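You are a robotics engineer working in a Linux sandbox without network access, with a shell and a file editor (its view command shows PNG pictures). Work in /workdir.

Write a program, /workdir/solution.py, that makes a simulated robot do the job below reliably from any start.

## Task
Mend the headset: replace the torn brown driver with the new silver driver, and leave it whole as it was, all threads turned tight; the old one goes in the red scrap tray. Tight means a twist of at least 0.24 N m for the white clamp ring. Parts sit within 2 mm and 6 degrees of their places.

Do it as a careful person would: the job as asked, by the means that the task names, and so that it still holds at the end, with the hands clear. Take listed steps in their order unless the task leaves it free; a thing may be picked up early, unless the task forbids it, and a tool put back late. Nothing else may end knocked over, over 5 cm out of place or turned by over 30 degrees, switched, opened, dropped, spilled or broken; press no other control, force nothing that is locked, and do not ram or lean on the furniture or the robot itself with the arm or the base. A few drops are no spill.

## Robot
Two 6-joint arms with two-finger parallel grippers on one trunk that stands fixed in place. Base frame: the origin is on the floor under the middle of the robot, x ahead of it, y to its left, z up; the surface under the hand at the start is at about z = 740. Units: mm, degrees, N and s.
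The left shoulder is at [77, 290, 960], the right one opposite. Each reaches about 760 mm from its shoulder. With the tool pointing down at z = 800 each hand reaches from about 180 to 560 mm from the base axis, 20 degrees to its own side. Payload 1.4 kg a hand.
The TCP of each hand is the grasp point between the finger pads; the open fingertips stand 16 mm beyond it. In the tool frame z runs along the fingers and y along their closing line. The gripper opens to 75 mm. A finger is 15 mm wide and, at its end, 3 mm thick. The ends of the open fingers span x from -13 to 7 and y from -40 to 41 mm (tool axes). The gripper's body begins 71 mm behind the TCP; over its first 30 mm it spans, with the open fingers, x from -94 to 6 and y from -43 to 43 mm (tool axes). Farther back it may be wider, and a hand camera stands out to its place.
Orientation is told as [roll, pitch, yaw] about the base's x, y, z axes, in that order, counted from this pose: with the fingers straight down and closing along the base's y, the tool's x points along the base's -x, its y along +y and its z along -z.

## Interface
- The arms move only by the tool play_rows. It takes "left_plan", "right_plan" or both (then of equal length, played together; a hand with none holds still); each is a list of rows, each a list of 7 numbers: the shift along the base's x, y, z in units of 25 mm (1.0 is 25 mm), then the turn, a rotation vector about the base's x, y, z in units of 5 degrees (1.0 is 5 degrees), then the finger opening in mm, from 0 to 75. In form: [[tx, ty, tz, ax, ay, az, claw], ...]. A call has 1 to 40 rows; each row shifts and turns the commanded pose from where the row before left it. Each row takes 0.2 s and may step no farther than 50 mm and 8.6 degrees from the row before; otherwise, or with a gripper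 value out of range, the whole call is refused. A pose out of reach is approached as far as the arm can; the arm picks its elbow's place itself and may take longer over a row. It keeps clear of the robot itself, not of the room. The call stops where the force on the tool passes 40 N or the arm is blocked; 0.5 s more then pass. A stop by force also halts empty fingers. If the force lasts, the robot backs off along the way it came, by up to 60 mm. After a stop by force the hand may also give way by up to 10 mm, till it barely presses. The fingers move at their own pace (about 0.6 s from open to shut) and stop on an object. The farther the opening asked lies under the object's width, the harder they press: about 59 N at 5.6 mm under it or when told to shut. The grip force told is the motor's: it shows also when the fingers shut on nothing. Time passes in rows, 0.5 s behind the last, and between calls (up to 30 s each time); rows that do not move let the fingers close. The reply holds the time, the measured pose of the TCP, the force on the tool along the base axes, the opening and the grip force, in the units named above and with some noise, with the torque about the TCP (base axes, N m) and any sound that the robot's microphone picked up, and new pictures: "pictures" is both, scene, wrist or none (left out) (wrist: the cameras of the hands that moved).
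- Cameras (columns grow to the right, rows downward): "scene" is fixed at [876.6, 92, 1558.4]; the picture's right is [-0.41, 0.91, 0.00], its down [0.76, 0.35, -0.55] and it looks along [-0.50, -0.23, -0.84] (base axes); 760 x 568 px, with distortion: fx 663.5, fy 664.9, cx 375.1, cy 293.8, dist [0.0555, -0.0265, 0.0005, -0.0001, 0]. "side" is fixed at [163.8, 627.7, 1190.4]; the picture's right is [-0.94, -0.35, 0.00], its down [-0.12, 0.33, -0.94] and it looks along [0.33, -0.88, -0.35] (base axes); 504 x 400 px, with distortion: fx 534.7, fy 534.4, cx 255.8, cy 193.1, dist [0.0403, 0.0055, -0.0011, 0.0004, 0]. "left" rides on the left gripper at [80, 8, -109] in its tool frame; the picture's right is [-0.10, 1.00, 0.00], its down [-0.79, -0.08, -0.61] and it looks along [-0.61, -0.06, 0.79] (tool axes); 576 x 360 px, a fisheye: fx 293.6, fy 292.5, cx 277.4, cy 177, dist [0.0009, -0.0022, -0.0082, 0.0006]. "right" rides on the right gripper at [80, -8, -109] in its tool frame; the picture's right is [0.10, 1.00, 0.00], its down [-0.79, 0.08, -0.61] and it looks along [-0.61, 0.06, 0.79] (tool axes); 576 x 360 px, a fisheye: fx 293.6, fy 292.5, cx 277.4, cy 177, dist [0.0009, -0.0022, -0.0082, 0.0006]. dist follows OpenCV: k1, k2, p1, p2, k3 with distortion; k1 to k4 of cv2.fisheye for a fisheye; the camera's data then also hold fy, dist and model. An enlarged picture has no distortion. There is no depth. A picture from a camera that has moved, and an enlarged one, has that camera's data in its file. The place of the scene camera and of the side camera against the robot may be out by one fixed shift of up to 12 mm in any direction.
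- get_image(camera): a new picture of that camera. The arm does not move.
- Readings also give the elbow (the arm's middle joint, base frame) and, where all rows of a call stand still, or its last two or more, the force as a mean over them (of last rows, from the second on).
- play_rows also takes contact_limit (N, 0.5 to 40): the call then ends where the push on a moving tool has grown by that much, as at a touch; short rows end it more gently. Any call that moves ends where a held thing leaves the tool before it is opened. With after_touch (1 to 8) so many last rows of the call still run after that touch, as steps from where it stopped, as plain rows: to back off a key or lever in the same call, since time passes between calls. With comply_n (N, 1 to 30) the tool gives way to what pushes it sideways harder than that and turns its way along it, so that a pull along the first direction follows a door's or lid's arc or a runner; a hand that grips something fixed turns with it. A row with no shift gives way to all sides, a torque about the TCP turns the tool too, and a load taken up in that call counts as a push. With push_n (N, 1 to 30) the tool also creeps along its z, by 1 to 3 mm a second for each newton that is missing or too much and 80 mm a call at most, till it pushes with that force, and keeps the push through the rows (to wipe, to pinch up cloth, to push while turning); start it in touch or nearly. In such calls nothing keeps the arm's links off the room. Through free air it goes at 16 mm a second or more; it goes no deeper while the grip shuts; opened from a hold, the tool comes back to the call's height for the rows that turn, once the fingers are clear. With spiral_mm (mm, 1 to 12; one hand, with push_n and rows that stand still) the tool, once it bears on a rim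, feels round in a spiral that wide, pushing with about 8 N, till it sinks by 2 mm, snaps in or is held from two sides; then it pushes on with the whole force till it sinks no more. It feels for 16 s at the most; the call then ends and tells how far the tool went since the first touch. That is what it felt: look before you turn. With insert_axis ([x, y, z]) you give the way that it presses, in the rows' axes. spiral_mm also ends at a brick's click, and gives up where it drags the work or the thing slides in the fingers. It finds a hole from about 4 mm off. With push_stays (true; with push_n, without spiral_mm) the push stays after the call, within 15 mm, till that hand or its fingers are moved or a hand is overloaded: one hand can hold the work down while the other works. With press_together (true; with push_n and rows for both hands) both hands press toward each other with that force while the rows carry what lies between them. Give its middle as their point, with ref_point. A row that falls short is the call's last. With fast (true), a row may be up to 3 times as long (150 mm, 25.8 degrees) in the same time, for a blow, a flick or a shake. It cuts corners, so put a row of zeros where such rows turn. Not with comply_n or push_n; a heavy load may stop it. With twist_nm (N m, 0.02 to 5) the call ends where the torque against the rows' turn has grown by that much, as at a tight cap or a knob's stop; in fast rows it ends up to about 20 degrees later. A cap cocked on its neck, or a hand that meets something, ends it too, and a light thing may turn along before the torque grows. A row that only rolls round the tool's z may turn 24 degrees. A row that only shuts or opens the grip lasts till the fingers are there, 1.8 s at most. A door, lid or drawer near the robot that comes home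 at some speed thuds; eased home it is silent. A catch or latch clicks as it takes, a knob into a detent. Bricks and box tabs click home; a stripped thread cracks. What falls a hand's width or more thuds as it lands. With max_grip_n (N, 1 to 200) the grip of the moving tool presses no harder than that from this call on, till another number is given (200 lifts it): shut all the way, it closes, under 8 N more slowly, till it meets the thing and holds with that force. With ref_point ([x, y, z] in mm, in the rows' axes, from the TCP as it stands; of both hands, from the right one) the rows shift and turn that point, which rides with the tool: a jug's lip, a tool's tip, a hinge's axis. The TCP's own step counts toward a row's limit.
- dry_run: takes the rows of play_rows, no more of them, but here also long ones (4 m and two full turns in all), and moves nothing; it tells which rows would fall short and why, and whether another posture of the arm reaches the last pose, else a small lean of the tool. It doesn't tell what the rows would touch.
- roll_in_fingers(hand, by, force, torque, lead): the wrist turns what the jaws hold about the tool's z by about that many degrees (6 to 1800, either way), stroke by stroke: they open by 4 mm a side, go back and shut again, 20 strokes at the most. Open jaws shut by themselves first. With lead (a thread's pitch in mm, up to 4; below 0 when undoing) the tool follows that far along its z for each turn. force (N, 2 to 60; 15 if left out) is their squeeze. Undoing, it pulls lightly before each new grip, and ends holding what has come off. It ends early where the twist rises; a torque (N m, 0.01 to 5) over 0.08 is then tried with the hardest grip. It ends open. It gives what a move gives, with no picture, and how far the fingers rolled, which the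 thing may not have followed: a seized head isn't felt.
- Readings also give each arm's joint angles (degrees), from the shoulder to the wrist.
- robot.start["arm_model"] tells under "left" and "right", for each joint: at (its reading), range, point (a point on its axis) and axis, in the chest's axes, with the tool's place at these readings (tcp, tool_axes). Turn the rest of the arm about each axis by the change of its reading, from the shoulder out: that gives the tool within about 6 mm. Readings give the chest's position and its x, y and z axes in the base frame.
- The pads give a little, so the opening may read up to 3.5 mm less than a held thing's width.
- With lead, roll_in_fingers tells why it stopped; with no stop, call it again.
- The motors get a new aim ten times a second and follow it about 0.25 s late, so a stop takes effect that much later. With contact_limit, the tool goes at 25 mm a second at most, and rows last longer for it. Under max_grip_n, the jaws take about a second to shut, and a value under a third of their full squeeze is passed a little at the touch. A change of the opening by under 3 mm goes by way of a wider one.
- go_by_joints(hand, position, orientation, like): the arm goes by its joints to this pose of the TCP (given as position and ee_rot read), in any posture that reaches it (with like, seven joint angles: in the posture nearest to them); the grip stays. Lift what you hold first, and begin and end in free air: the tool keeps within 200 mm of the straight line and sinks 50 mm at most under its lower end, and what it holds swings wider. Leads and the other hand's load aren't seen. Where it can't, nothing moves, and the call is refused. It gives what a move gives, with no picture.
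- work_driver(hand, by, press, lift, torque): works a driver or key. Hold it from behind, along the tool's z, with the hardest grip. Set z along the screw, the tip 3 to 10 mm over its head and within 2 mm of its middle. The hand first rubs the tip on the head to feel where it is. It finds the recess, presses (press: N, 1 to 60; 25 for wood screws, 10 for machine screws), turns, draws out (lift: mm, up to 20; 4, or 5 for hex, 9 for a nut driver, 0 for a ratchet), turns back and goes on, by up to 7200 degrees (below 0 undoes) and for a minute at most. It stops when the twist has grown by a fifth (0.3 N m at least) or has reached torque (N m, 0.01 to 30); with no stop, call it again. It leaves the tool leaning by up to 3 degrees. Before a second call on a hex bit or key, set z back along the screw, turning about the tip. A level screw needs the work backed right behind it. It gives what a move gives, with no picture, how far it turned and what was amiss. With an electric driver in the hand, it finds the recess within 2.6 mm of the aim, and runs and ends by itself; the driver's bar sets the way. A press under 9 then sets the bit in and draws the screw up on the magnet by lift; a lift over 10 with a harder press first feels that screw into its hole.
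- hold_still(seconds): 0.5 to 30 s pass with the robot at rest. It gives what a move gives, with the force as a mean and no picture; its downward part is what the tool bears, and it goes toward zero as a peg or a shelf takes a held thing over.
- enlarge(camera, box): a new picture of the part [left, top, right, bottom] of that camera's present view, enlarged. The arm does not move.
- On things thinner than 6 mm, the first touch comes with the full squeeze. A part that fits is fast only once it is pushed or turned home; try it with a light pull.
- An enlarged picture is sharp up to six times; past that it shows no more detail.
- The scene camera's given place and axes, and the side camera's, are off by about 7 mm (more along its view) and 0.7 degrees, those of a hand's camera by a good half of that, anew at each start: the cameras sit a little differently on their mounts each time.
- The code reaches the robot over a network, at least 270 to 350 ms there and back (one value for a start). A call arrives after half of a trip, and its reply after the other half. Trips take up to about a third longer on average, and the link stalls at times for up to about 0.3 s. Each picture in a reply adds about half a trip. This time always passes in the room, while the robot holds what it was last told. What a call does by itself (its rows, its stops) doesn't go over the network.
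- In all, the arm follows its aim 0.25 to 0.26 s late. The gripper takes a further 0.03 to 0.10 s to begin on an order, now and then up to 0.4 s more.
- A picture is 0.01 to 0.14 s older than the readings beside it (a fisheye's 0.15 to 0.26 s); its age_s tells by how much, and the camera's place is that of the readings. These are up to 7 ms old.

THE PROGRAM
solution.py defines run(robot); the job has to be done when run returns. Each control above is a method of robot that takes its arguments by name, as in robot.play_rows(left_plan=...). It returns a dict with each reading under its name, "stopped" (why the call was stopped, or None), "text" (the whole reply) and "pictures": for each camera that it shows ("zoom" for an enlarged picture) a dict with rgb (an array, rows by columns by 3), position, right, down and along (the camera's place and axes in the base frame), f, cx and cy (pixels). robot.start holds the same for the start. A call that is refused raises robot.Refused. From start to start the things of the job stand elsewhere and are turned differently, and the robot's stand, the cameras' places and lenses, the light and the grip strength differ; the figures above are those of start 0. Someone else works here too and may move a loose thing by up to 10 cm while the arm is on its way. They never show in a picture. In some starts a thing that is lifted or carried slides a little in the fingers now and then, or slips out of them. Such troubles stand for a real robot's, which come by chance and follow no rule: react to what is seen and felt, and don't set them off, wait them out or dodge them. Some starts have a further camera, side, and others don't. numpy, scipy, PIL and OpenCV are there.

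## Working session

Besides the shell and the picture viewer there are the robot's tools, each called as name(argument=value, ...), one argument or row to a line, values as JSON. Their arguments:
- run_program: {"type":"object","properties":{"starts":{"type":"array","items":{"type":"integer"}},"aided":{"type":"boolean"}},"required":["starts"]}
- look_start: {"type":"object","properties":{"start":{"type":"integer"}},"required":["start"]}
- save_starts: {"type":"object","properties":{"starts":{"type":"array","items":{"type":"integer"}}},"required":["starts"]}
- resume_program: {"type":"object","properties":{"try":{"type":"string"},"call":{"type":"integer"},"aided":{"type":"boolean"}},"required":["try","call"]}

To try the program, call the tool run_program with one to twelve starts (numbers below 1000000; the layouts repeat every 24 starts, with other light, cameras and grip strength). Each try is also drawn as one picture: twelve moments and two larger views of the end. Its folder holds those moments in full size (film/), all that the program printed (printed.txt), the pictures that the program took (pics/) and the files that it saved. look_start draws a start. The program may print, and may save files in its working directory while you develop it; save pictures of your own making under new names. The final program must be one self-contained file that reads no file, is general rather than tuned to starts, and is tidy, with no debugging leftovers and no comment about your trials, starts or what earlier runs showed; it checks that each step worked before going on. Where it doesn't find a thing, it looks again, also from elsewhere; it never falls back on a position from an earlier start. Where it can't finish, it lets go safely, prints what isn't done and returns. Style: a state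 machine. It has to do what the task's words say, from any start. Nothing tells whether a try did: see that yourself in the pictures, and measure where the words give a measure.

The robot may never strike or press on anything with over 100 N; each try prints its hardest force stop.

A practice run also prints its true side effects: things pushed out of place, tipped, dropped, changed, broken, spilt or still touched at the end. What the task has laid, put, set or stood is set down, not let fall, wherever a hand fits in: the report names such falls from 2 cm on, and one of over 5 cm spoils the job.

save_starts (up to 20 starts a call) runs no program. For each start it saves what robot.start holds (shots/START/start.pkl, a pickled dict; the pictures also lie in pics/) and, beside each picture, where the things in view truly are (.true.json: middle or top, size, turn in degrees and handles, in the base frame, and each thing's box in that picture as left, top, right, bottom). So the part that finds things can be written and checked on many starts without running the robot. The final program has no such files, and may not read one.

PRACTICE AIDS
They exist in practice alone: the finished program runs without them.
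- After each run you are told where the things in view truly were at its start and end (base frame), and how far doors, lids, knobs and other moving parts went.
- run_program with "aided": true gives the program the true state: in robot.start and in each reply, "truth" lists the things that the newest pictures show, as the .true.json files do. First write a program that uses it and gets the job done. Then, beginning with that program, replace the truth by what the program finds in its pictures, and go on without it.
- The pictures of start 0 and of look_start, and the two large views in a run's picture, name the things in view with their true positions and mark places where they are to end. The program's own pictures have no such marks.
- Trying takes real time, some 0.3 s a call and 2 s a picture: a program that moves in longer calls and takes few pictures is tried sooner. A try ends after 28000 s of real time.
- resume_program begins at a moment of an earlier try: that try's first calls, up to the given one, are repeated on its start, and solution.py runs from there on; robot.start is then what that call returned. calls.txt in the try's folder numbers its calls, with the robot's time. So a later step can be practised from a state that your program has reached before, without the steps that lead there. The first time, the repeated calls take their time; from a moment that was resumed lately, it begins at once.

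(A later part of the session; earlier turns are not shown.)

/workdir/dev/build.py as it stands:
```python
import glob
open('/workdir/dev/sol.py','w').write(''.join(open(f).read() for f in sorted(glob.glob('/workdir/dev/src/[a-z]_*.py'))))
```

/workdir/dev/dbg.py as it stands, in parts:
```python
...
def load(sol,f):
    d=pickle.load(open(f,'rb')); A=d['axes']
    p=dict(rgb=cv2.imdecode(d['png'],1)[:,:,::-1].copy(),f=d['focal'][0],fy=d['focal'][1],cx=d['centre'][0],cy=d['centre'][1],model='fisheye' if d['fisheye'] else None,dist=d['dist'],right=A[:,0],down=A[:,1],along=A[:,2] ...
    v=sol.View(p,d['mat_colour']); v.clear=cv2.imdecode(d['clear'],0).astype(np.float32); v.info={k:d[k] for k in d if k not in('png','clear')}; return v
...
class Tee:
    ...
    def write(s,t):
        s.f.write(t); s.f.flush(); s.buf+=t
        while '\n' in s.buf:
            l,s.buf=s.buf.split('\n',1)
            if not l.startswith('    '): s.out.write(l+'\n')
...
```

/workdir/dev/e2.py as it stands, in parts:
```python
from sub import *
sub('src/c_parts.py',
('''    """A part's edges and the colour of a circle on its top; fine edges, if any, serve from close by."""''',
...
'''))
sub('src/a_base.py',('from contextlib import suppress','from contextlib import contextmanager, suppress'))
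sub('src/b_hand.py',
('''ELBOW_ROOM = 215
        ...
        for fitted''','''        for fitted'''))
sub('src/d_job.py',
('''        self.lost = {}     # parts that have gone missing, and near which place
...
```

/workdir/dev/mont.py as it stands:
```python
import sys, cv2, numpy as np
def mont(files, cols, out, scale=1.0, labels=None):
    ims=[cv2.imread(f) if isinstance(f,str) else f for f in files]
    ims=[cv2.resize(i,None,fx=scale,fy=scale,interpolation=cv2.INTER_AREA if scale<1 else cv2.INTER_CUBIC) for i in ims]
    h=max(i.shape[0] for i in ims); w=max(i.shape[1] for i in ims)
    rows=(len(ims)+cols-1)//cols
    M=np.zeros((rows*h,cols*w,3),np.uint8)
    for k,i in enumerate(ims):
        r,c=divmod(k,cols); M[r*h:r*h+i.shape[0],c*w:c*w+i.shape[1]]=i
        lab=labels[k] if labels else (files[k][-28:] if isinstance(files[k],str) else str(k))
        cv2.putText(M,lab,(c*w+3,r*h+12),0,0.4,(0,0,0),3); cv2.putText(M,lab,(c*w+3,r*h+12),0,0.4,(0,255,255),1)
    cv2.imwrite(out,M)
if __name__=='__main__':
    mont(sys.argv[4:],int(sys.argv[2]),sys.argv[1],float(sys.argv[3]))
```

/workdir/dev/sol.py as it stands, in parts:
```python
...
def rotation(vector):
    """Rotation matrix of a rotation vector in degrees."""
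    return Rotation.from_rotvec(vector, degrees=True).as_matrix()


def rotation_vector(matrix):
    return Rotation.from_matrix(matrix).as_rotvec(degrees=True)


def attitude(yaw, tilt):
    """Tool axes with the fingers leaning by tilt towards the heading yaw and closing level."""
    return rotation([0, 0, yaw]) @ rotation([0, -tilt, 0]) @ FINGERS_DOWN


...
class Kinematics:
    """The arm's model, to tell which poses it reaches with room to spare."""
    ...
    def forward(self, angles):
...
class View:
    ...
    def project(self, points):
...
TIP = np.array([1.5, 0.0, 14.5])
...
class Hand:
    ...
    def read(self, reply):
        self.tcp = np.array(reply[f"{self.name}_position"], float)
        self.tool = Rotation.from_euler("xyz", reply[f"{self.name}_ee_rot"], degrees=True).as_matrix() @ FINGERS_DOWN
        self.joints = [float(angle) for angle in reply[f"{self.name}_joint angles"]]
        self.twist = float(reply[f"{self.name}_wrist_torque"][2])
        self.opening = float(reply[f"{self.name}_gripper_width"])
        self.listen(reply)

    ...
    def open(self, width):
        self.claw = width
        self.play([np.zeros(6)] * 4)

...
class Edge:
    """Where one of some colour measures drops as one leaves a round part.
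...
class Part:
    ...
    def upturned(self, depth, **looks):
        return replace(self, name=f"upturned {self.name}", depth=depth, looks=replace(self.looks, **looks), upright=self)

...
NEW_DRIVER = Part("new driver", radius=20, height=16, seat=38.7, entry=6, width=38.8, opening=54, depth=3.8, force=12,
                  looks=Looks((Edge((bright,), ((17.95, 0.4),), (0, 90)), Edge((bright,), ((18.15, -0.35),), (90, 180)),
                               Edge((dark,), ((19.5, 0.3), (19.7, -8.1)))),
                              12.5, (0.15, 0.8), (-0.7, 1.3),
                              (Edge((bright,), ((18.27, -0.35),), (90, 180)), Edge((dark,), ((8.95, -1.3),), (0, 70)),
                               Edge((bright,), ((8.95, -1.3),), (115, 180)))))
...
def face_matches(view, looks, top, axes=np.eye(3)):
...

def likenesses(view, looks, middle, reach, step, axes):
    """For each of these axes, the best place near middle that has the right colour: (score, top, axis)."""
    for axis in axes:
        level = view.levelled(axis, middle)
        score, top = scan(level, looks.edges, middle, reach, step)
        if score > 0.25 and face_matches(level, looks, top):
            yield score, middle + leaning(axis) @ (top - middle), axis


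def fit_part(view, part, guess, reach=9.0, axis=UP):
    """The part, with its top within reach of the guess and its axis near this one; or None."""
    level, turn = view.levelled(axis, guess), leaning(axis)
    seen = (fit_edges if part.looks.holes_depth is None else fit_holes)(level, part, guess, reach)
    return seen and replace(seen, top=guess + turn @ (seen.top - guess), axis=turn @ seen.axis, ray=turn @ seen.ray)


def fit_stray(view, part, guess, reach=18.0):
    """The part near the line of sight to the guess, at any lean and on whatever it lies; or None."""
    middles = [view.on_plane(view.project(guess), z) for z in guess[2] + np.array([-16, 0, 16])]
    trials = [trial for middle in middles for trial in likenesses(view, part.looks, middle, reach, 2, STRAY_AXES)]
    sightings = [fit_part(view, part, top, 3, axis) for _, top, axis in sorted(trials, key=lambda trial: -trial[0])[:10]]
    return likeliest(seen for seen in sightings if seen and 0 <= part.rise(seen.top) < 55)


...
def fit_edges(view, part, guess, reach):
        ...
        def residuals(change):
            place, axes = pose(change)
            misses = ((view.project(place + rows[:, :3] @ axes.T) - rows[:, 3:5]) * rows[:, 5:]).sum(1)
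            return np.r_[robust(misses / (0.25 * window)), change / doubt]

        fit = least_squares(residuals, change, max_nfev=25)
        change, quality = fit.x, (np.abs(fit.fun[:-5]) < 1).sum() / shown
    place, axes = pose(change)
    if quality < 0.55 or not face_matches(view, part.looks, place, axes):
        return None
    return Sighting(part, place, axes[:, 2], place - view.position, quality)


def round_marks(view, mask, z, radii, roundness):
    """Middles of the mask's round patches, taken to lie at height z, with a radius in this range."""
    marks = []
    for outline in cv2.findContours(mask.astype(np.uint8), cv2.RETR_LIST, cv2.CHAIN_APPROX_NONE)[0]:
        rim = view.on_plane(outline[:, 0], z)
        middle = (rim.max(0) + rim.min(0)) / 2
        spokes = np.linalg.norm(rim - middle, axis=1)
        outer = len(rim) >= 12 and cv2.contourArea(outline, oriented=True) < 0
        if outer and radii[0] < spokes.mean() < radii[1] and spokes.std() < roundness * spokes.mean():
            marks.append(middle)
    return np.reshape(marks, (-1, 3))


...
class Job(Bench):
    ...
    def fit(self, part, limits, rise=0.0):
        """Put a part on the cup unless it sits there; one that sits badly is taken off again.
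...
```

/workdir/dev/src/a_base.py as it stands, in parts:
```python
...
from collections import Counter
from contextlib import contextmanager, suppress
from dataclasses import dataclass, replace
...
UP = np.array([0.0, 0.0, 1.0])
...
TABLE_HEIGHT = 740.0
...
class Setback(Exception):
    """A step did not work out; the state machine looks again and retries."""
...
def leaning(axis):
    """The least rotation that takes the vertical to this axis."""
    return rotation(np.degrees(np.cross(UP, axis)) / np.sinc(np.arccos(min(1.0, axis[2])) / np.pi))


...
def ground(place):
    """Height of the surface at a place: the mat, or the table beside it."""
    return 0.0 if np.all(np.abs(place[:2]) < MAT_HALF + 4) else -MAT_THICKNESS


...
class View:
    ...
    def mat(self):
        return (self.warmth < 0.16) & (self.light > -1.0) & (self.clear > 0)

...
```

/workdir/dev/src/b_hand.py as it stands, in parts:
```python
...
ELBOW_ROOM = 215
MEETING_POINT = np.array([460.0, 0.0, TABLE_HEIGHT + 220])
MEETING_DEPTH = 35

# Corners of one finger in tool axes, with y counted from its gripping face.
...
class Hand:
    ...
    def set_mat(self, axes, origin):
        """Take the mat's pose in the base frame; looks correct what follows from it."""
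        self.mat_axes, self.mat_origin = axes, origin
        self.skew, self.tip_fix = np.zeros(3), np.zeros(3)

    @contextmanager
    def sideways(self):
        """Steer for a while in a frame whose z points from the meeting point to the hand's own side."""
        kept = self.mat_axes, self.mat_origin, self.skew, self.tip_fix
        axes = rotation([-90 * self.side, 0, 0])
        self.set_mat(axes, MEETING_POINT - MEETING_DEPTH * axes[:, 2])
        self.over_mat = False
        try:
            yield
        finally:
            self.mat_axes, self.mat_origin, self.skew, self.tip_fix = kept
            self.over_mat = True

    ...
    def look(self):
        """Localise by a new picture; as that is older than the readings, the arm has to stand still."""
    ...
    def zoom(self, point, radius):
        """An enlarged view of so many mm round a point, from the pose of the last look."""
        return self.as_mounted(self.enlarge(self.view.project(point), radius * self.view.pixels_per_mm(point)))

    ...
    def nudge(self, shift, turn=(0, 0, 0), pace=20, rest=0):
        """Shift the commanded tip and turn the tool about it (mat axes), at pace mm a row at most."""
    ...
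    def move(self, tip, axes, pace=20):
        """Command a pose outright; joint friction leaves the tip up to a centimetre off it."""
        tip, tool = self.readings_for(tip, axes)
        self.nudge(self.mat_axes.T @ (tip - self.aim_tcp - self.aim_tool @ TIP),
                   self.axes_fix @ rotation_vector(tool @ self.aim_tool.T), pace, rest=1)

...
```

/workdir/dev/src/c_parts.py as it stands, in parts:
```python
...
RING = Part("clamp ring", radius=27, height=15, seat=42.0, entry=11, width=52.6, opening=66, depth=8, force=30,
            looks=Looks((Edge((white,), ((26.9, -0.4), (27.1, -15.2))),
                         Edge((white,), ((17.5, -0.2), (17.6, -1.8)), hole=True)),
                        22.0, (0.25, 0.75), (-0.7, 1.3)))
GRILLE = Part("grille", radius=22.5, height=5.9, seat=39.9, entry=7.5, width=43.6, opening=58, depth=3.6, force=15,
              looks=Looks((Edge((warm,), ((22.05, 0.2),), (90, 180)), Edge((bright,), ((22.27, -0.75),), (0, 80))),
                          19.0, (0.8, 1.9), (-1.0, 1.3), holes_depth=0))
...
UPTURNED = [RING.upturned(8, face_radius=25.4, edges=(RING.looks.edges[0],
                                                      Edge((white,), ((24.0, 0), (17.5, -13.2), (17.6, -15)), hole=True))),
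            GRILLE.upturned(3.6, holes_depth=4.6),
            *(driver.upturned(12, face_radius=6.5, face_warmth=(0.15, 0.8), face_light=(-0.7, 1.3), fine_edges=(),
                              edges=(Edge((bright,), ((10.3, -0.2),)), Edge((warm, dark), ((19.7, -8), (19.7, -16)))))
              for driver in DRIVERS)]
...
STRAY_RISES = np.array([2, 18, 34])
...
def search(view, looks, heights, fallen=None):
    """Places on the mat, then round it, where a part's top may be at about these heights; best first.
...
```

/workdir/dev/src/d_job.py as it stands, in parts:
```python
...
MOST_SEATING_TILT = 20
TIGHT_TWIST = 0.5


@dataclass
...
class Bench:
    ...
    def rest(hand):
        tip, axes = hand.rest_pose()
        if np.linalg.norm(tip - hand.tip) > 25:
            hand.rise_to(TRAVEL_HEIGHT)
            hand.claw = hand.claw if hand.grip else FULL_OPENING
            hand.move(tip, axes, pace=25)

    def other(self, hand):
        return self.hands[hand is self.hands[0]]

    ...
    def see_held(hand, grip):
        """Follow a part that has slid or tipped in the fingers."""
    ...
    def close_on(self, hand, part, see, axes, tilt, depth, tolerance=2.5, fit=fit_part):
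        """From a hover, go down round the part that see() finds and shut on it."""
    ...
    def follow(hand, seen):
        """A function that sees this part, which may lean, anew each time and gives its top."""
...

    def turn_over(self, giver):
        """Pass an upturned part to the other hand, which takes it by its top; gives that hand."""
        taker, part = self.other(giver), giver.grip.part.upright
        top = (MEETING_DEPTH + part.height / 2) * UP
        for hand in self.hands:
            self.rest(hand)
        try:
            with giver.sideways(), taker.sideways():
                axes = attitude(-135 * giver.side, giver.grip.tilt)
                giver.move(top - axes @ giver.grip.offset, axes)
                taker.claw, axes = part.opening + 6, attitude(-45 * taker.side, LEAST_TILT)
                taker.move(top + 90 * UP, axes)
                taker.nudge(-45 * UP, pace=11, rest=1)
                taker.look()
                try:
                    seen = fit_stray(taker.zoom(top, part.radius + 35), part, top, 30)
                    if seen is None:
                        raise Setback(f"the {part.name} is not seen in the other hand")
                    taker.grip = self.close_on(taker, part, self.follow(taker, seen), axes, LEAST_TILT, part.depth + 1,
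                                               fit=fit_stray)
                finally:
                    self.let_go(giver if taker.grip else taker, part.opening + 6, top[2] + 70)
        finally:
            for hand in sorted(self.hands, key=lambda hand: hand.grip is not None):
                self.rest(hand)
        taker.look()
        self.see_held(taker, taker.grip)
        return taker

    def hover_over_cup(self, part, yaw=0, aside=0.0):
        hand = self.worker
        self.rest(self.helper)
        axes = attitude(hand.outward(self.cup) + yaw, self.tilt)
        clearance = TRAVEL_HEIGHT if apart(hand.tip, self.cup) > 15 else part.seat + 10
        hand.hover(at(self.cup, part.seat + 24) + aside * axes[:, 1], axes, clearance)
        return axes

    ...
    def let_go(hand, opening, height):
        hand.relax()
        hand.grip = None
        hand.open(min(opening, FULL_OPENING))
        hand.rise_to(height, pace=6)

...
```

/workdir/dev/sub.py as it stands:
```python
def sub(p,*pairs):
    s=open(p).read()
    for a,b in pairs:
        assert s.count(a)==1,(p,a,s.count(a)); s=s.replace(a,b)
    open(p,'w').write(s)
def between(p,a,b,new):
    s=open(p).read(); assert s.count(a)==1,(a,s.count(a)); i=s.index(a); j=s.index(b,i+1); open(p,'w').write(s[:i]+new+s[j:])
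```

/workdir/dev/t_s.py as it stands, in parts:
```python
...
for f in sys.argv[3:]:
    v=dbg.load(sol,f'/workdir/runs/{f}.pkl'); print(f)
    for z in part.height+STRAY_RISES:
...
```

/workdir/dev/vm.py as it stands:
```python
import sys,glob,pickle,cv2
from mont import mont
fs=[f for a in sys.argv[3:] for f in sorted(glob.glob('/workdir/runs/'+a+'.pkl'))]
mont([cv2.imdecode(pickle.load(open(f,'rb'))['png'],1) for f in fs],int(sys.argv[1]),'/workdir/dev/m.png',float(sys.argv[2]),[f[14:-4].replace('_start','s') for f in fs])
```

```bash
cd /workdir/dev; cat > t_ho.py <<'E'
import sol,pickle,glob,numpy as np
from sol import *
from scipy.optimize import differential_evolution
np.set_printoptions(precision=0,suppress=True,linewidth=200)
st=pickle.load(open(sorted(glob.glob('/workdir/shots/*/start.pkl'))[0],'rb'))
def ik(k,tcp,tool,a):
    a=a.copy()
    for _ in range(25):
        now,nt,J=k.forward(a); e=np.r_[tcp-now,3*rotation_vector(tool@nt.T)]
        if np.linalg.norm(e)<1: return a
        s=J.T@np.linalg.solve(J@J.T+0.03*np.eye(6),e); a+=s*min(1,25/np.abs(s).max()); a[2]=max(a[2],15)
L,R=Kinematics(st,'left'),Kinematics(st,'right')
def poses(p,show=False):
    x,y,al,be,gy,sg=p; z=970
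    F=rotation([0,0,al])@rotation([-90+be,0,0]); G=F@rotation([180,0,0]); ms=[]
    for k,Fr,yaw,tilt,back in ((L,F,gy,12,0),(L,F,gy,30,0),(L,F,gy,12,70),(R,G,-gy+sg*90,12,0),(R,G,-gy+sg*90,12,80)):
        tool=Fr@attitude(yaw,tilt); tip=np.array([x,y,z])+back*Fr[:,2]; a=ik(k,tip-tool@TIP,tool,np.array([16,42,113,-35,45,30.]))
        if a is None: return -99
        ms.append(min(np.min(np.r_[a-k.low,k.high-a])+5,a[2]-30,150-a[2]))
        if show: print('   ',a,round(ms[-1]),'z',tool[:,2]*10,'cam',tool[:,0]*10)
    return min(ms)
import itertools
res=sorted(((poses(p),p) for p in itertools.product((480,),(0,60),(0,15,-15),(0,20,40,-20),(20,0,-20),(1,))),reverse=True)
for m,p in res[:5]: print(round(m),p); poses(p,True)
res=sorted(((poses(p),p) for p in itertools.product((480,),(-60,0),(0,15,-15),(0,20,40,-20,-40),(-70,-90,-110),(-1,))),reverse=True)
for m,p in res[:4]: print(round(m),p); poses(p,True)
E
time python3 t_ho.py
```

```text
-10 (480, 60, -15, 0, 0, 1)
    [  7.  47.  97. -51.   4.  86.] 2 z [ -1. -10.  -0.] cam [-10.   1.  -0.]
    [  7.  39. 115. -64.  22.  90.] 20 z [  3. -10.  -0.] cam [-10.  -3.  -0.]
    [ -1.  50.  92. -47.  -4.  85.] -6 z [ -1. -10.  -0.] cam [-10.   1.  -0.]
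    [ 26.  41. 116. -86.  42.  14.] 2 z [3. 9. 2.] cam [  1.   2. -10.]
    [ 16.  37. 129. -98.  33.  19.] -10 z [3. 9. 2.] cam [  1.   2. -10.]
-13 (480, 60, 0, 0, 20, 1)
    [  7.  38. 112. -47.  19.  98.] 17 z [  2. -10.  -1.] cam [-9. -2.  3.]
    [  9.  27. 126. -46.  39.  95.] 23 z [ 5. -9. -2.] cam [-8. -5.  3.]
    [ -2.  36. 111. -32.  10.  85.] 8 z [  2. -10.  -1.] cam [-9. -2.  3.]
    [ 22.  49. 102. -86.  29.  42.] 2 z [ 1. 10.  2.] cam [-3.  2. -9.]
    [  12.   49.  108. -101.   20.   54.] -13 z [ 1. 10.  2.] cam [-3.  2. -9.]
-14 (480, 0, -15, 0, 20, 1)
    [ 14.  47.  91. -27.  11.  88.] 9 z [ -1. -10.  -1.] cam [-9.  0.  3.]
    [ 15.  35. 108. -34.  30.  90.] 28 z [  2. -10.  -2.] cam [-9. -3.  3.]
    [ 6. 50. 77. 19.  5. 54.] 3 z [ -1. -10.  -1.] cam [-9.  0.  3.]
    [ 18.  39. 122. -89.  38.  35.] -1 z [3. 9. 2.] cam [-3.  3. -9.]
    [   7.   36.  131. -102.   28.   42.] -14 z [3. 9. 2.] cam [-3.  3. -9.]
-16 (480, 60, -15, 0, -20, 1)
    [   7.   59.   89. -104.    6.  117.] -16 z [ -1. -10.   1.] cam [-9.  0. -3.]
    [  7.  49. 112. -97.  23.  97.] -9 z [  2. -10.   2.] cam [-9. -3. -3.]
    [-1. 47. 84. -0. -6. 29.] -8 z [ -1. -10.   1.] cam [-9.  0. -3.]
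    [ 26.  41. 117. -87.  38.  -6.] 1 z [ 2. 10.  2.] cam [ 4.  1. -9.]
    [  16.   37.  129. -100.   29.    0.] -12 z [ 2. 10.  2.] cam [ 4.  1. -9.]
-20 (480, 0, -15, 0, 0, 1)
    [ 14.  50.  93. -53.  11.  90.] 9 z [ -1. -10.  -0.] cam [-10.   1.  -0.]
    [ 15.  41. 112. -63.  30.  90.] 25 z [  3. -10.  -0.] cam [-10.  -3.  -0.]
    [  6.  50.  91. -47.   3.  86.] 1 z [ -1. -10.  -0.] cam [-10.   1.  -0.]
    [ 18.  39. 122. -93.  35.  18.] -5 z [3. 9. 2.] cam [  1.   2. -10.]
    [   7.   38.  131. -108.   25.   27.] -20 z [3. 9. 2.] cam [  1.   2. -10.]
-26 (480, -60, 0, 0, -70, -1)
    [ 22.  49. 102. -86.  29.  42.] 2 z [  1. -10.   2.] cam [-3. -2. -9.]
    [  24.   62.  100. -114.   44.   56.] -26 z [ 2. -9.  5.] cam [-3. -5. -8.]
    [ 14.  48. 107. -99.  21.  51.] -11 z [  1. -10.   2.] cam [-3. -2. -9.]
    [  7.  38. 112. -47.  19.  98.] 17 z [ 2. 10. -1.] cam [-9.  2.  3.]
    [ -4.  36. 110. -27.   9.  81.] 7 z [ 2. 10. -1.] cam [-9.  2.  3.]
-30 (480, -60, 15, 0, -90, -1)
    [ 26.  41. 116. -86.  42.  14.] 2 z [ 3. -9.  2.] cam [  1.  -2. -10.]
    [  27.   59.  107. -118.   50.   29.] -30 z [ 2. -8.  5.] cam [ 1. -5. -9.]
    [ 18.  37. 127. -96.  35.  18.] -8 z [ 3. -9.  2.] cam [  1.  -2. -10.]
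    [  7.  47.  97. -50.   4.  86.] 2 z [-1. 10.  0.] cam [-10.  -1.   0.]
    [ -2.  50.  91. -49.  -5.  87.] -7 z [-1. 10.  0.] cam [-10.  -1.   0.]
-32 (480, 0, 15, 0, -70, -1)
    [ 18.  39. 122. -89.  38.  35.] -1 z [ 3. -9.  2.] cam [-3. -3. -9.]
    [  20.   54.  120. -120.   52.   47.] -32 z [ 4. -8.  5.] cam [-2. -6. -8.]
    [   8.   37.  130. -100.   30.   41.] -12 z [ 3. -9.  2.] cam [-3. -3. -9.]
    [ 14.  47.  91. -27.  11.  88.] 9 z [-1. 10. -1.] cam [-9. -0.  3.]
    [ 5. 53. 71. 33.  4. 43.] 2 z [-1. 10. -1.] cam [-9. -0.  3.]
-33 (480, -60, 15, 0, -110, -1)
    [ 26.  41. 117. -87.  38.  -6.] 1 z [  2. -10.   2.] cam [ 4. -1. -9.]
    [  25.   62.  101. -121.   39.   18.] -33 z [ 1. -9.  5.] cam [ 4. -4. -8.]
    [ 18.  37. 128. -98.  31.  -1.] -10 z [  2. -10.   2.] cam [ 4. -1. -9.]
    [   7.   59.   89. -104.    5.  117.] -16 z [-1. 10.  1.] cam [-9. -0. -3.]
    [-2. 48. 85. -7. -7. 35.] -9 z [-1. 10.  1.] cam [-9. -0. -3.]
real	0m4.615s
user	0m4.475s
sys	0m0.184s
```

```bash
cd /workdir/dev; python3 - <<'E'
s=open('t_ho.py').read()
s=s.replace("x,y,al,be,gy,sg=p; z=970","x,y,al,be,gy,sg,tt,z=p").replace("-gy+sg*90,12,","-gy+sg,tt,").replace("gy,12,70","gy,12,50").replace("tt,80","tt,70")
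s=s[:s.index('res=sorted')]+'''
for sep in (60,70,90):
  res=sorted(((poses(p),p) for p in itertools.product((480,530),(0,50,-50),(0,-10,10),(0,20,-20),(30,20,0,-20,-30,-45),(sep,-sep),(12,0,22),(970,))),reverse=True)
  for m,p in res[:3]: print(round(m),p); poses(p,True)
'''
open('t_ho.py','w').write(s)
E
time python3 t_ho.py
```

```text
18 (530, 0, 10, 0, 0, -60, 22, 970)
    [ 15.  45. 104. -58.  37.  90.] 28 z [ 4. -9. -0.] cam [-9. -4. -0.]
    [ 19.  38. 118. -66.  59.  90.] 22 z [ 6. -8. -0.] cam [-8. -6. -0.]
    [  9.  42. 109. -61.  31.  90.] 27 z [ 4. -9. -0.] cam [-9. -4. -0.]
    [13. 49. 73. 22. 24. 97.] 21 z [ 0.  9. -3.] cam [-5.  3.  8.]
    [ 5. 54. 62. 45. 20. 78.] 18 z [ 0.  9. -3.] cam [-5.  3.  8.]
17 (480, -50, 10, 0, 0, -60, 22, 970)
    [ 23.  40. 113. -63.  45.  90.] 25 z [ 4. -9. -0.] cam [-9. -4. -0.]
    [ 28.  34. 125. -69.  68.  90.] 19 z [ 6. -8. -0.] cam [-8. -6. -0.]
    [ 17.  37. 120. -67.  39.  90.] 21 z [ 4. -9. -0.] cam [-9. -4. -0.]
    [ 9. 38. 91. 24. 21. 86.] 19 z [ 0.  9. -3.] cam [-5.  3.  8.]
    [-0. 45. 77. 55. 19. 61.] 17 z [ 0.  9. -3.] cam [-5.  3.  8.]
17 (530, -50, 10, 0, 0, -60, 22, 970)
    [ 20.  47.  99. -56.  42.  90.] 28 z [ 4. -9. -0.] cam [-9. -4. -0.]
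    [ 25.  40. 113. -63.  65.  90.] 25 z [ 6. -8. -0.] cam [-8. -6. -0.]
    [ 15.  44. 106. -60.  37.  90.] 28 z [ 4. -9. -0.] cam [-9. -4. -0.]
    [ 8. 50. 70. 35. 21. 84.] 19 z [ 0.  9. -3.] cam [-5.  3.  8.]
    [-0. 59. 52. 66. 19. 62.] 17 z [ 0.  9. -3.] cam [-5.  3.  8.]
19 (530, 0, 10, 0, 0, -70, 22, 970)
    [ 15.  45. 104. -58.  37.  90.] 28 z [ 4. -9. -0.] cam [-9. -4. -0.]
    [ 19.  38. 118. -66.  59.  90.] 22 z [ 6. -8. -0.] cam [-8. -6. -0.]
    [  9.  42. 109. -61.  31.  90.] 27 z [ 4. -9. -0.] cam [-9. -4. -0.]
    [13. 52. 66. 35. 23. 98.] 20 z [-0.  9. -4.] cam [-4.  3.  9.]
    [ 5. 59. 52. 61. 21. 78.] 19 z [-0.  9. -4.] cam [-4.  3.  9.]
19 (480, -50, 10, 0, 0, -70, 22, 970)
    [ 23.  40. 113. -63.  45.  90.] 25 z [ 4. -9. -0.] cam [-9. -4. -0.]
    [ 28.  34. 125. -69.  68.  90.] 19 z [ 6. -8. -0.] cam [-8. -6. -0.]
    [ 17.  37. 120. -67.  39.  90.] 21 z [ 4. -9. -0.] cam [-9. -4. -0.]
    [ 9. 41. 84. 38. 22. 86.] 20 z [-0.  9. -4.] cam [-4.  3.  9.]
    [-0. 49. 70. 68. 21. 62.] 19 z [-0.  9. -4.] cam [-4.  3.  9.]
16 (480, 0, 10, 0, 0, -70, 22, 970)
    [ 16.  38. 118. -66.  38.  90.] 22 z [ 4. -9. -0.] cam [-9. -4. -0.]
    [ 21.  31. 131. -72.  61.  90.] 16 z [ 6. -8. -0.] cam [-8. -6. -0.]
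    [ 10.  35. 123. -69.  32.  90.] 19 z [ 4. -9. -0.] cam [-9. -4. -0.]
    [ 15.  40.  87.  22.  24. 101.] 17 z [-0.  9. -4.] cam [-4.  3.  9.]
    [ 6. 45. 77. 48. 21. 79.] 19 z [-0.  9. -4.] cam [-4.  3.  9.]
13 (480, 0, 10, 0, 0, -90, 22, 970)
    [ 16.  38. 118. -66.  38.  90.] 22 z [ 4. -9. -0.] cam [-9. -4. -0.]
    [ 21.  31. 131. -72.  61.  90.] 16 z [ 6. -8. -0.] cam [-8. -6. -0.]
    [ 10.  35. 123. -69.  32.  90.] 19 z [ 4. -9. -0.] cam [-9. -4. -0.]
    [ 15.  47.  74.  49.  22. 102.] 16 z [-2.  9. -4.] cam [-1.  4.  9.]
    [ 6. 53. 62. 75. 22. 80.] 13 z [-2.  9. -4.] cam [-1.  4.  9.]
11 (480, 50, 0, 0, 0, 90, 0, 970)
    [  8.  41. 112. -63.  20.  90.] 18 z [  2. -10.  -0.] cam [-10.  -2.  -0.]
    [ 11.  33. 128. -71.  41.  90.] 17 z [ 5. -9. -0.] cam [-9. -5. -0.]
    [  2.  40. 113. -63.  14.  90.] 12 z [  2. -10.  -0.] cam [-10.  -2.  -0.]
    [ 22.  37. 104. -52.  22.   0.] 20 z [ 0. 10.  0.] cam [ -0.   0. -10.]
    [ 13.  34. 111. -54.  13.  -0.] 11 z [ 0. 10.  0.] cam [ -0.   0. -10.]
11 (480, 50, 0, 0, 20, 90, 0, 970)
    [  8.  39. 111. -48.  20.  98.] 18 z [  2. -10.  -1.] cam [-9. -2.  3.]
    [ 11.  27. 125. -47.  40.  96.] 22 z [ 5. -9. -2.] cam [-8. -5.  3.]
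    [  2.  37. 112. -42.  14.  93.] 12 z [  2. -10.  -1.] cam [-9. -2.  3.]
    [ 21.  40. 100. -50.  21.  20.] 19 z [ 0. 10.  0.] cam [-3.  0. -9.]
    [ 13.  36. 106. -52.  13.  20.] 11 z [ 0. 10.  0.] cam [-3.  0. -9.]
real	2m13.188s
user	2m7.555s
sys	0m0.218s
```

```bash
cd /workdir/dev; python3 - <<'E'
from sub import *
sub('src/b_hand.py',
('''MEETING_POINT = np.array([460.0, 0.0, TABLE_HEIGHT + 220])
MEETING_DEPTH = 35
''',''),
('''    def sideways(self):
        """Steer for a while in a frame whose z points from the meeting point to the hand's own side."""
        kept = self.mat_axes, self.mat_origin, self.skew, self.tip_fix
        axes = rotation([-90 * self.side, 0, 0])
        self.set_mat(axes, MEETING_POINT - MEETING_DEPTH * axes[:, 2])
''','''    def framed(self, axes, origin):
        """Steer for a while, by the readings alone, in another frame than the mat's."""
        kept = self.mat_axes, self.mat_origin, self.skew, self.tip_fix
        self.set_mat(axes, origin)
'''))
sub('src/d_job.py',('''TIGHT_TWIST = 0.5
''','''TIGHT_TWIST = 0.5
TAKING_TILT = 22
'''))
between('src/d_job.py','    def turn_over(self, giver):','    def hover_over_cup(','''    def turn_over(self, giver):
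        """Pass an upturned part to the other hand, which takes it by its top; gives that hand.

        The hands point at each other high over the mat.  Each is steered in a frame in which it
        points down at a part that lies a little above the ground.
        """
        taker, part = self.other(giver), giver.grip.part.upright
        middle, top = np.array([490, -30 * giver.side, TABLE_HEIGHT + 225]), (35 + part.height / 2) * UP
        frames = [rotation([0, 0, 10 * giver.side]) @ rotation([-90 * hand.side, 0, 0]) for hand in (giver, taker)]
        for hand in self.hands:
            self.rest(hand)
        with ExitStack() as cleanup:
            cleanup.callback(lambda: [self.rest(hand) for hand in sorted(self.hands, key=lambda hand: bool(hand.grip))])
            for hand, frame in zip((giver, taker), frames):
                cleanup.enter_context(hand.framed(frame, middle - 35 * frame[:, 2]))
            axes = attitude(0, giver.grip.tilt)
            giver.move(top - axes @ giver.grip.offset, axes)
            taker.claw, axes = part.opening + 6, attitude(-65 * giver.side, TAKING_TILT)
            taker.move(top + 70 * UP, axes)
            cleanup.callback(lambda: self.let_go(giver if taker.grip else taker, part.opening + 6, top[2] + 50))
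            taker.nudge(-30 * UP, pace=11, rest=1)
            taker.look()
            seen = fit_stray(taker.zoom(top, part.radius + 35), part, top, 30)
            if seen is None:
                raise Setback(f"the {part.name} is not seen in the other hand")
            axes = leaning(seen.axis) @ axes
            taker.grip = self.close_on(taker, part, self.follow(taker, seen), axes, TAKING_TILT, part.depth + 1, fit=fit_stray)
        taker.look()
        self.see_held(taker, taker.grip)
        return taker

''')
sub('src/a_base.py',('from contextlib import contextmanager','from contextlib import ExitStack, contextmanager'))
E
python3 build.py
```

```text
(no output)
```

resume_program(
  try="045_start49",
  call=339,
  aided=true,
)

```text
start 49: the program ran to its end; ended at 620 s after 70 calls; force stops 0; side effects: hs driver is still touched; picture: runs/048_start49/film.png
truly, at the start (base frame, mm): new silver driver middle [484.0, -186.0, 760.0], turned 64.0 degrees; copper grille middle [497.0, 95.0, 789.0], turned -90.0 degrees; white clamp ring middle [497.0, 95.0, 787.0], turned -90.0 degrees; grey ear pad middle [497.0, 95.0, 793.0], turned -90.0 degrees; torn brown driver middle [497.0, 95.0, 783.0], turned -90.0 degrees; scrap top [395.0, -215.0, 756.0], turned -90.0 degrees; red scrap tray middle [395.0, -215.0, 763.0], turned -90.0 degrees; teal work board middle [435.0, 65.0, 756.0], turned -90.0 degrees; one-ear headset middle [437.0, 98.0, 768.0], turned -90.0 degrees
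truly, at the end (base frame, mm): new silver driver middle [296.0, -273.0, 962.0], turned 69.0 degrees; copper grille middle [494.0, 269.0, 755.0], turned -68.0 degrees; white clamp ring middle [381.0, 285.0, 760.0], turned 3.0 degrees; grey ear pad middle [357.0, 182.0, 767.0], turned -84.0 degrees; torn brown driver middle [440.0, 70.0, 764.0], turned -77.0 degrees; scrap top [395.0, -215.0, 756.0], turned -90.0 degrees; red scrap tray middle [395.0, -215.0, 763.0], turned -90.0 degrees; one-ear headset middle [438.0, 96.0, 768.0], turned -90.0 degrees; teal work board middle [435.0, 65.0, 756.0], turned -90.0 degrees
TEST new driver
  SETBACK the upturned new driver has moved in the fingers
```

```bash
cd /workdir/dev; cat ../runs/048_start49/log.txt | cut -c1-200 | tail -18; python3 vm.py 4 0.6 '048_start49/v03[789]*[wz]' '048_start49/v04*[wz]'
```

```text
    [361] descend () {'above': 7.3} ok=True steps=1 tip-goal=[1.2 0.2 8.6]
    [365] descend () {'stall': 3} ok=True steps=4 tip-goal=[ 0.8 -0.   0.4]
    [368] shut 12 w=38.9 moved=[-0.5 -0.2  0. ] lag=[ 0.1 -0.5  1.8]
    [369] look r  tip=[  49.4 -250.3   10.6] rpy=[  0.  -12.5  35.2] jump=[-0.2  0.1  0. ] n=[205] w=38.9
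      fit new driver: guess=[  49. -251.   16.] top=[  48.9 -250.5   14.9] at_h=[  48.  -251.3   16. ] lean=0.2 q=0.99
    [377] look l side tip=[ 1.5  5.  85.8] rpy=[ -0.2 -22.3  65.7] jump=[0. 0. 0.] n=[] w=59.8
      fit* 5s upturned new driver: guess=[ 0.  0. 43.] top=[-2.4 -5.8 34.6] at_h=[ -5.9 -12.1  43. ] lean=1.2 q=0.77
      fit* 3s upturned new driver: guess=[-2.4 -5.8 34.6] top=[-1.6 -5.  34.1] at_h=[-1.8 -5.3 34.6] lean=1.4 q=0.73
    [389] descend () {'above': 22} ok=True steps=6 tip-goal=[ 0.7 -0.  22.7]
    [390] look l side tip=[-0.2 -3.7 43.8] rpy=[  1.2 -22.2  65.2] jump=[0. 0. 0.] n=[] w=59.8
      fit* 3s upturned new driver: guess=[-1.6 -5.  34.1] top=[ -3.6 -10.3  37.1] at_h=[-1.8 -6.8 34.1] lean=6.2@-105 q=0.63
    [392] descend () {'above': 16.5} ok=True steps=1 tip-goal=[ 1.6  3.2 17.6]
    [395] look l side tip=[-3.  -8.1 41.5] rpy=[  1.1 -22.2  65.2] jump=[0. 0. 0.] n=[] w=59.8
    [401] descend () {'stall': 3} ok=True steps=6 tip-goal=[-0.8  0.1 -0.5]
    [403] shut 12 w=38.6 moved=[0.4 0.2 0.2] lag=[0.7 4.8 0.6]
    [404] look l side tip=[-3.3 -8.5 24. ] rpy=[  1.1 -22.5  64.9] jump=[0. 0. 0.] n=[] w=38.6
      fit* 2s upturned new driver: guess=[ -3.6 -10.3  37.1] None
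  SETBACK the upturned new driver has moved in the fingers
```

View /workdir/dev/m.png

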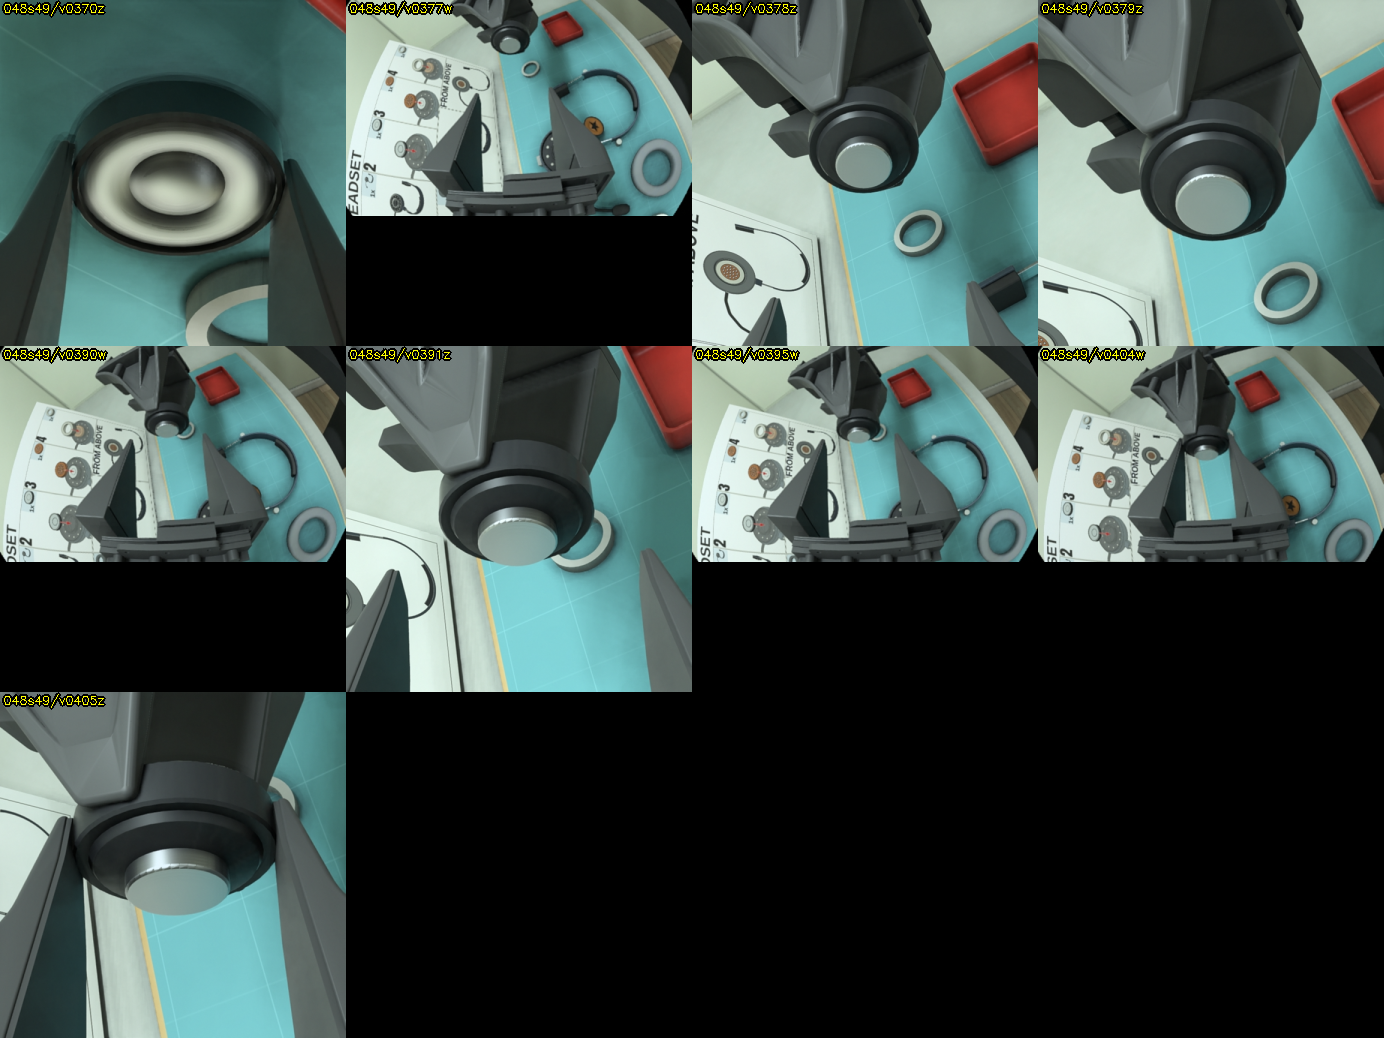

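```bash
cd /workdir/dev; cat > t_fit.py <<'E'
import sol,dbg,sys,numpy as np,cv2,re
from sol import *
from mont import mont
src=open('sol.py').read()
i=src.index('def likenesses'); j=src.index('def round_marks')
code=src[i:j].replace("    if quality < ","    LAST.append([quality,place,axes,rows,np.abs(fit.fun[:-5])<1,face_matches(view, part.looks, place, axes),view])\n    if quality < ")
LAST=[]; exec(code)
def test(part,files,stray=False,reach=9,cols=4):
    ims=[]
    for f in files:
        f,g=f if isinstance(f,tuple) else (f,None)
        v=dbg.load(sol,f'/workdir/runs/{f}.pkl'); g=v.info['point']+4*UP if g is None else np.array(g,float)
        LAST[:]=[]; r=fit_stray(v,part,g,reach) if stray else fit_part(v,part,g,reach); im=v.rgb.copy()
        print(f,r and (r.top,round(r.lean,1),round(r.quality,2)),end=' ')
        if LAST:
            q,place,axes,rows,ok,face,v=max(LAST,key=lambda l:l[0]); print('| best',round(q,2),face,place,rotation_vector(axes),len(rows),end='')
            for r,o in zip(rows,ok):
                cv2.circle(im,tuple(np.round(r[3:5]).astype(int)),2,(0,255,0) if o else (255,0,0),-1)
                cv2.circle(im,tuple(np.round(v.project(place+r[:3]@axes.T)).astype(int)),1,(0,0,255),-1)
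        print(); ims.append(im[:,:,::-1])
    mont(ims,min(cols,len(ims)),'m.png',0.8,[f[0] if isinstance(f,tuple) else f for f in files])
if __name__=='__main__': test(eval(sys.argv[1]),sys.argv[2:])
E
cat > t_x.py <<'E'
from t_fit import *
F=['048_start49/v0379z','048_start49/v0391z',('048_start49/v0405z',(-2,-6,35))]
for r,h in ((10,3),(10,4.5),(10,3.8)):
    print(r,h)
    p=NEW_DRIVER.upturned(12, face_radius=6.5, face_warmth=(0.15, 0.8), face_light=(-0.7, 1.3), fine_edges=(),
      edges=(Edge((bright,), ((r, -0.3),(r,-h))), Edge((warm, dark), ((19.7, -8), (19.7, -16)))))
    test(p,F,cols=3)
E
python3 t_x.py
```

```text
10 3
048_start49/v0379z (array([-0.8, -3.6, 33.9]), 2.6, np.float64(0.65)) | best 0.65 True [-0.8 -3.6 33.9] [-1.5  2.2  0. ] 130
048_start49/v0391z (array([-2.8, -8.9, 37.4]), 2.1, np.float64(0.69)) | best 0.69 True [-2.8 -8.9 37.4] [2.1 0.4 0. ] 116
048_start49/v0405z None | best 0.51 True [-2.9 -8.5 37.5] [ 2.5 -0.4  0. ] 84
10 4.5
048_start49/v0379z None | best 0.52 True [ 0.5 -1.3 31.9] [-2.7  3.2  0. ] 132
048_start49/v0391z (array([-1.7, -6.7, 36.4]), 1.5, np.float64(0.63)) | best 0.63 True [-1.7 -6.7 36.4] [0.  1.5 0. ] 116
048_start49/v0405z None | best 0.38 True [ 4.7  8.8 27.8] [ 5.7 -4.9  0. ] 96
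10 3.8
048_start49/v0379z None | best 0.55 True [ 0.1 -2.  32.4] [-2.   2.6  0. ] 131
048_start49/v0391z (array([-2.3, -8. , 37.1]), 1.3, np.float64(0.69)) | best 0.69 True [-2.3 -8.  37.1] [0.8 1.1 0. ] 115
048_start49/v0405z None | best 0.54 True [-2.3 -7.3 37.2] [1.  0.5 0. ] 81
```

View /workdir/dev/m.png

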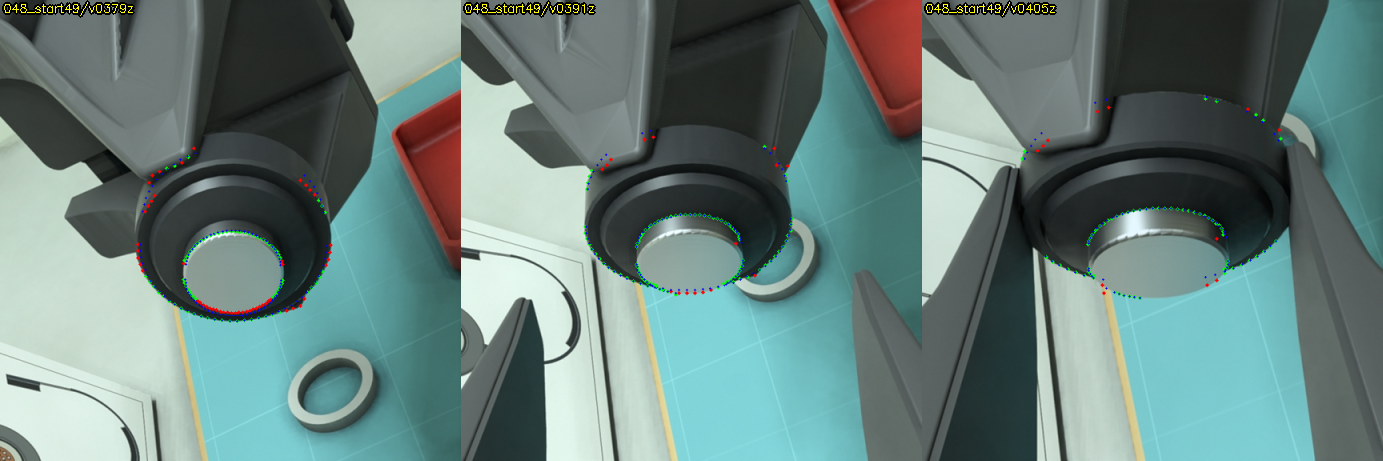

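```bash
cd /workdir/dev; python3 - <<'E'
from sub import *
sub('src/c_parts.py',("edges=(Edge((bright,), ((10.3, -0.2),)), Edge((warm, dark), ((19.7, -8), (19.7, -16)))))","edges=(Edge((bright, warm), ((10, -0.3),), (70, 180)),\n                                     Edge((warm, dark), ((19.7, -8), (19.7, -16)))))"))
E
python3 build.py; cat > t_x.py <<'E'
from t_fit import *
F=['048_start49/v0379z','048_start49/v0391z',('048_start49/v0405z',(-2,-6,35))]
p=UPTURNED[-1]
p=replace(p,looks=replace(p.looks,edges=(p.looks.edges[0],replace(p.looks.edges[1],arc=(80,180)))))
test(p,F,cols=3)
import time
for f,c in (('045_start49/v0355w',(-7.8,-10.9,16)),('045_start49/v0344w',(-7.8,-10.9,16)),('045_start59/v0409w',(3.2,-15.7,16)),('045_start63/v0357w',(-32.7,-20.7,16))):
    v=dbg.load(sol,f'/workdir/runs/{f}.pkl'); t=time.time(); print(f,c,*search(v,UPTURNED[-1].looks,16+STRAY_RISES,np.array(c)+[30,20,0])[:4],round(time.time()-t))
for f,c in (('045_start58/v0242w',(-10,95,15)),('045_start58/v0260w',(-10,95,15))):
    v=dbg.load(sol,f'/workdir/runs/{f}.pkl'); t=time.time(); print(f,c,*search(v,UPTURNED[0].looks,15+STRAY_RISES,np.array(c)+[30,20,0])[:4],round(time.time()-t))
for f in ('045_start54/v0922w','045_start54/v0934w','045_start54/v0940w'):
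    v=dbg.load(sol,f'/workdir/runs/{f}.pkl'); t=time.time(); print(f,*search(v,GRILLE.looks,6+STRAY_RISES,np.array([60,90,0]))[:4],round(time.time()-t))
F=[(f'045_start58/v0{n}z',(-10,95,15)) for n in (261,273,277)]
test(RING,F,True,18,cols=3); test(UPTURNED[0],F,True,18,cols=3)
E
python3 t_x.py
```

```text
048_start49/v0379z (array([-3.1, -7.8, 37.9]), 1.3, np.float64(0.96)) | best 0.96 True [-3.1 -7.8 37.9] [0.5 1.2 0. ] 84
048_start49/v0391z (array([-2.7, -8.7, 37.3]), 1.8, np.float64(0.95)) | best 0.95 True [-2.7 -8.7 37.3] [1.8 0.6 0. ] 84
048_start49/v0405z (array([-1.7, -6.3, 36.4]), 1.9, np.float64(0.75)) | best 0.75 True [-1.7 -6.3 36.4] [1.8 0.4 0. ] 62
045_start49/v0355w (-7.8, -10.9, 16) [-5.  -7.5 18. ] [ 6.5 49.3 64. ] [62.5 34.6 58.7] [  37.5 -230.    34. ] 43
045_start49/v0344w (-7.8, -10.9, 16) [-7.5 -5.  18. ] [ 30.  -84.6  31.2] [-50. 220.  34.] [61.  -4.5 20. ] 35
045_start59/v0409w (3.2, -15.7, 16) [  2.5 -15.4  20.8] [91.9 22.8 22.5] [ 28.8 -93.4  26.7] [  57.5 -152.5   50. ] 29
045_start63/v0357w (-32.7, -20.7, 16) [-35. -20.  18.] [ 7.4 52.1 58.4] [54.1 41.8 64.7] [97.6 34.8 17.1] 36
045_start58/v0242w (-10, 95, 15) [ 5.7 83.1  4. ] [-68.2 135.5  41.4] [-90.9  98.9  38. ] [147.  100.5  22.3] 26
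045_start58/v0260w (-10, 95, 15) [-5.  92.5 17. ] [44.7 42.7 51.4] [-51.1 103.1  23.9] [112.4  82.1  57.5] 25
045_start54/v0922w [ 59.2 131.   14.7] [ -20.  -312.5   24. ] [ -80.  -197.5   40. ] [ -67.5 -310.    24. ] 19
045_start54/v0934w [ 65.1 135.1   9. ] [ -17.5 -315.    24. ] [ -65.  -287.5   40. ] [ -65.  -207.5   40. ] 17
045_start54/v0940w [ 65.2 132.6   9.4] 17
045_start58/v0261z None | best 0.55 True [-10.6  95.1  15.7] [-2.4 -9.9  0. ] 112
045_start58/v0273z (array([-10.8,  93.5,  15.3]), 27.9, np.float64(0.66)) | best 0.71 True [-4.3 94.   8.2] [ -3.  -14.4   0. ] 129
045_start58/v0277z None | best 0.4 True [-19.8  93.8  29.7] [10.   0.2  0. ] 98
045_start58/v0261z (array([-7. , 92.4, 14.5]), 1.9, np.float64(0.87)) | best 0.87 True [-11.1  90.1  10.9] [  7.1 -15.5   0. ] 127
045_start58/v0273z (array([-7.3, 93.2, 15.2]), 2.1, np.float64(0.98)) | best 0.98 True [-7.  93.1 11.1] [15.7 25.6  0. ] 129
045_start58/v0277z (array([-5.6, 93.1, 15.9]), 2.2, np.float64(0.66)) | best 0.66 True [-5.4 93.2 14.5] [-9.4 15.5  0. ] 120
```

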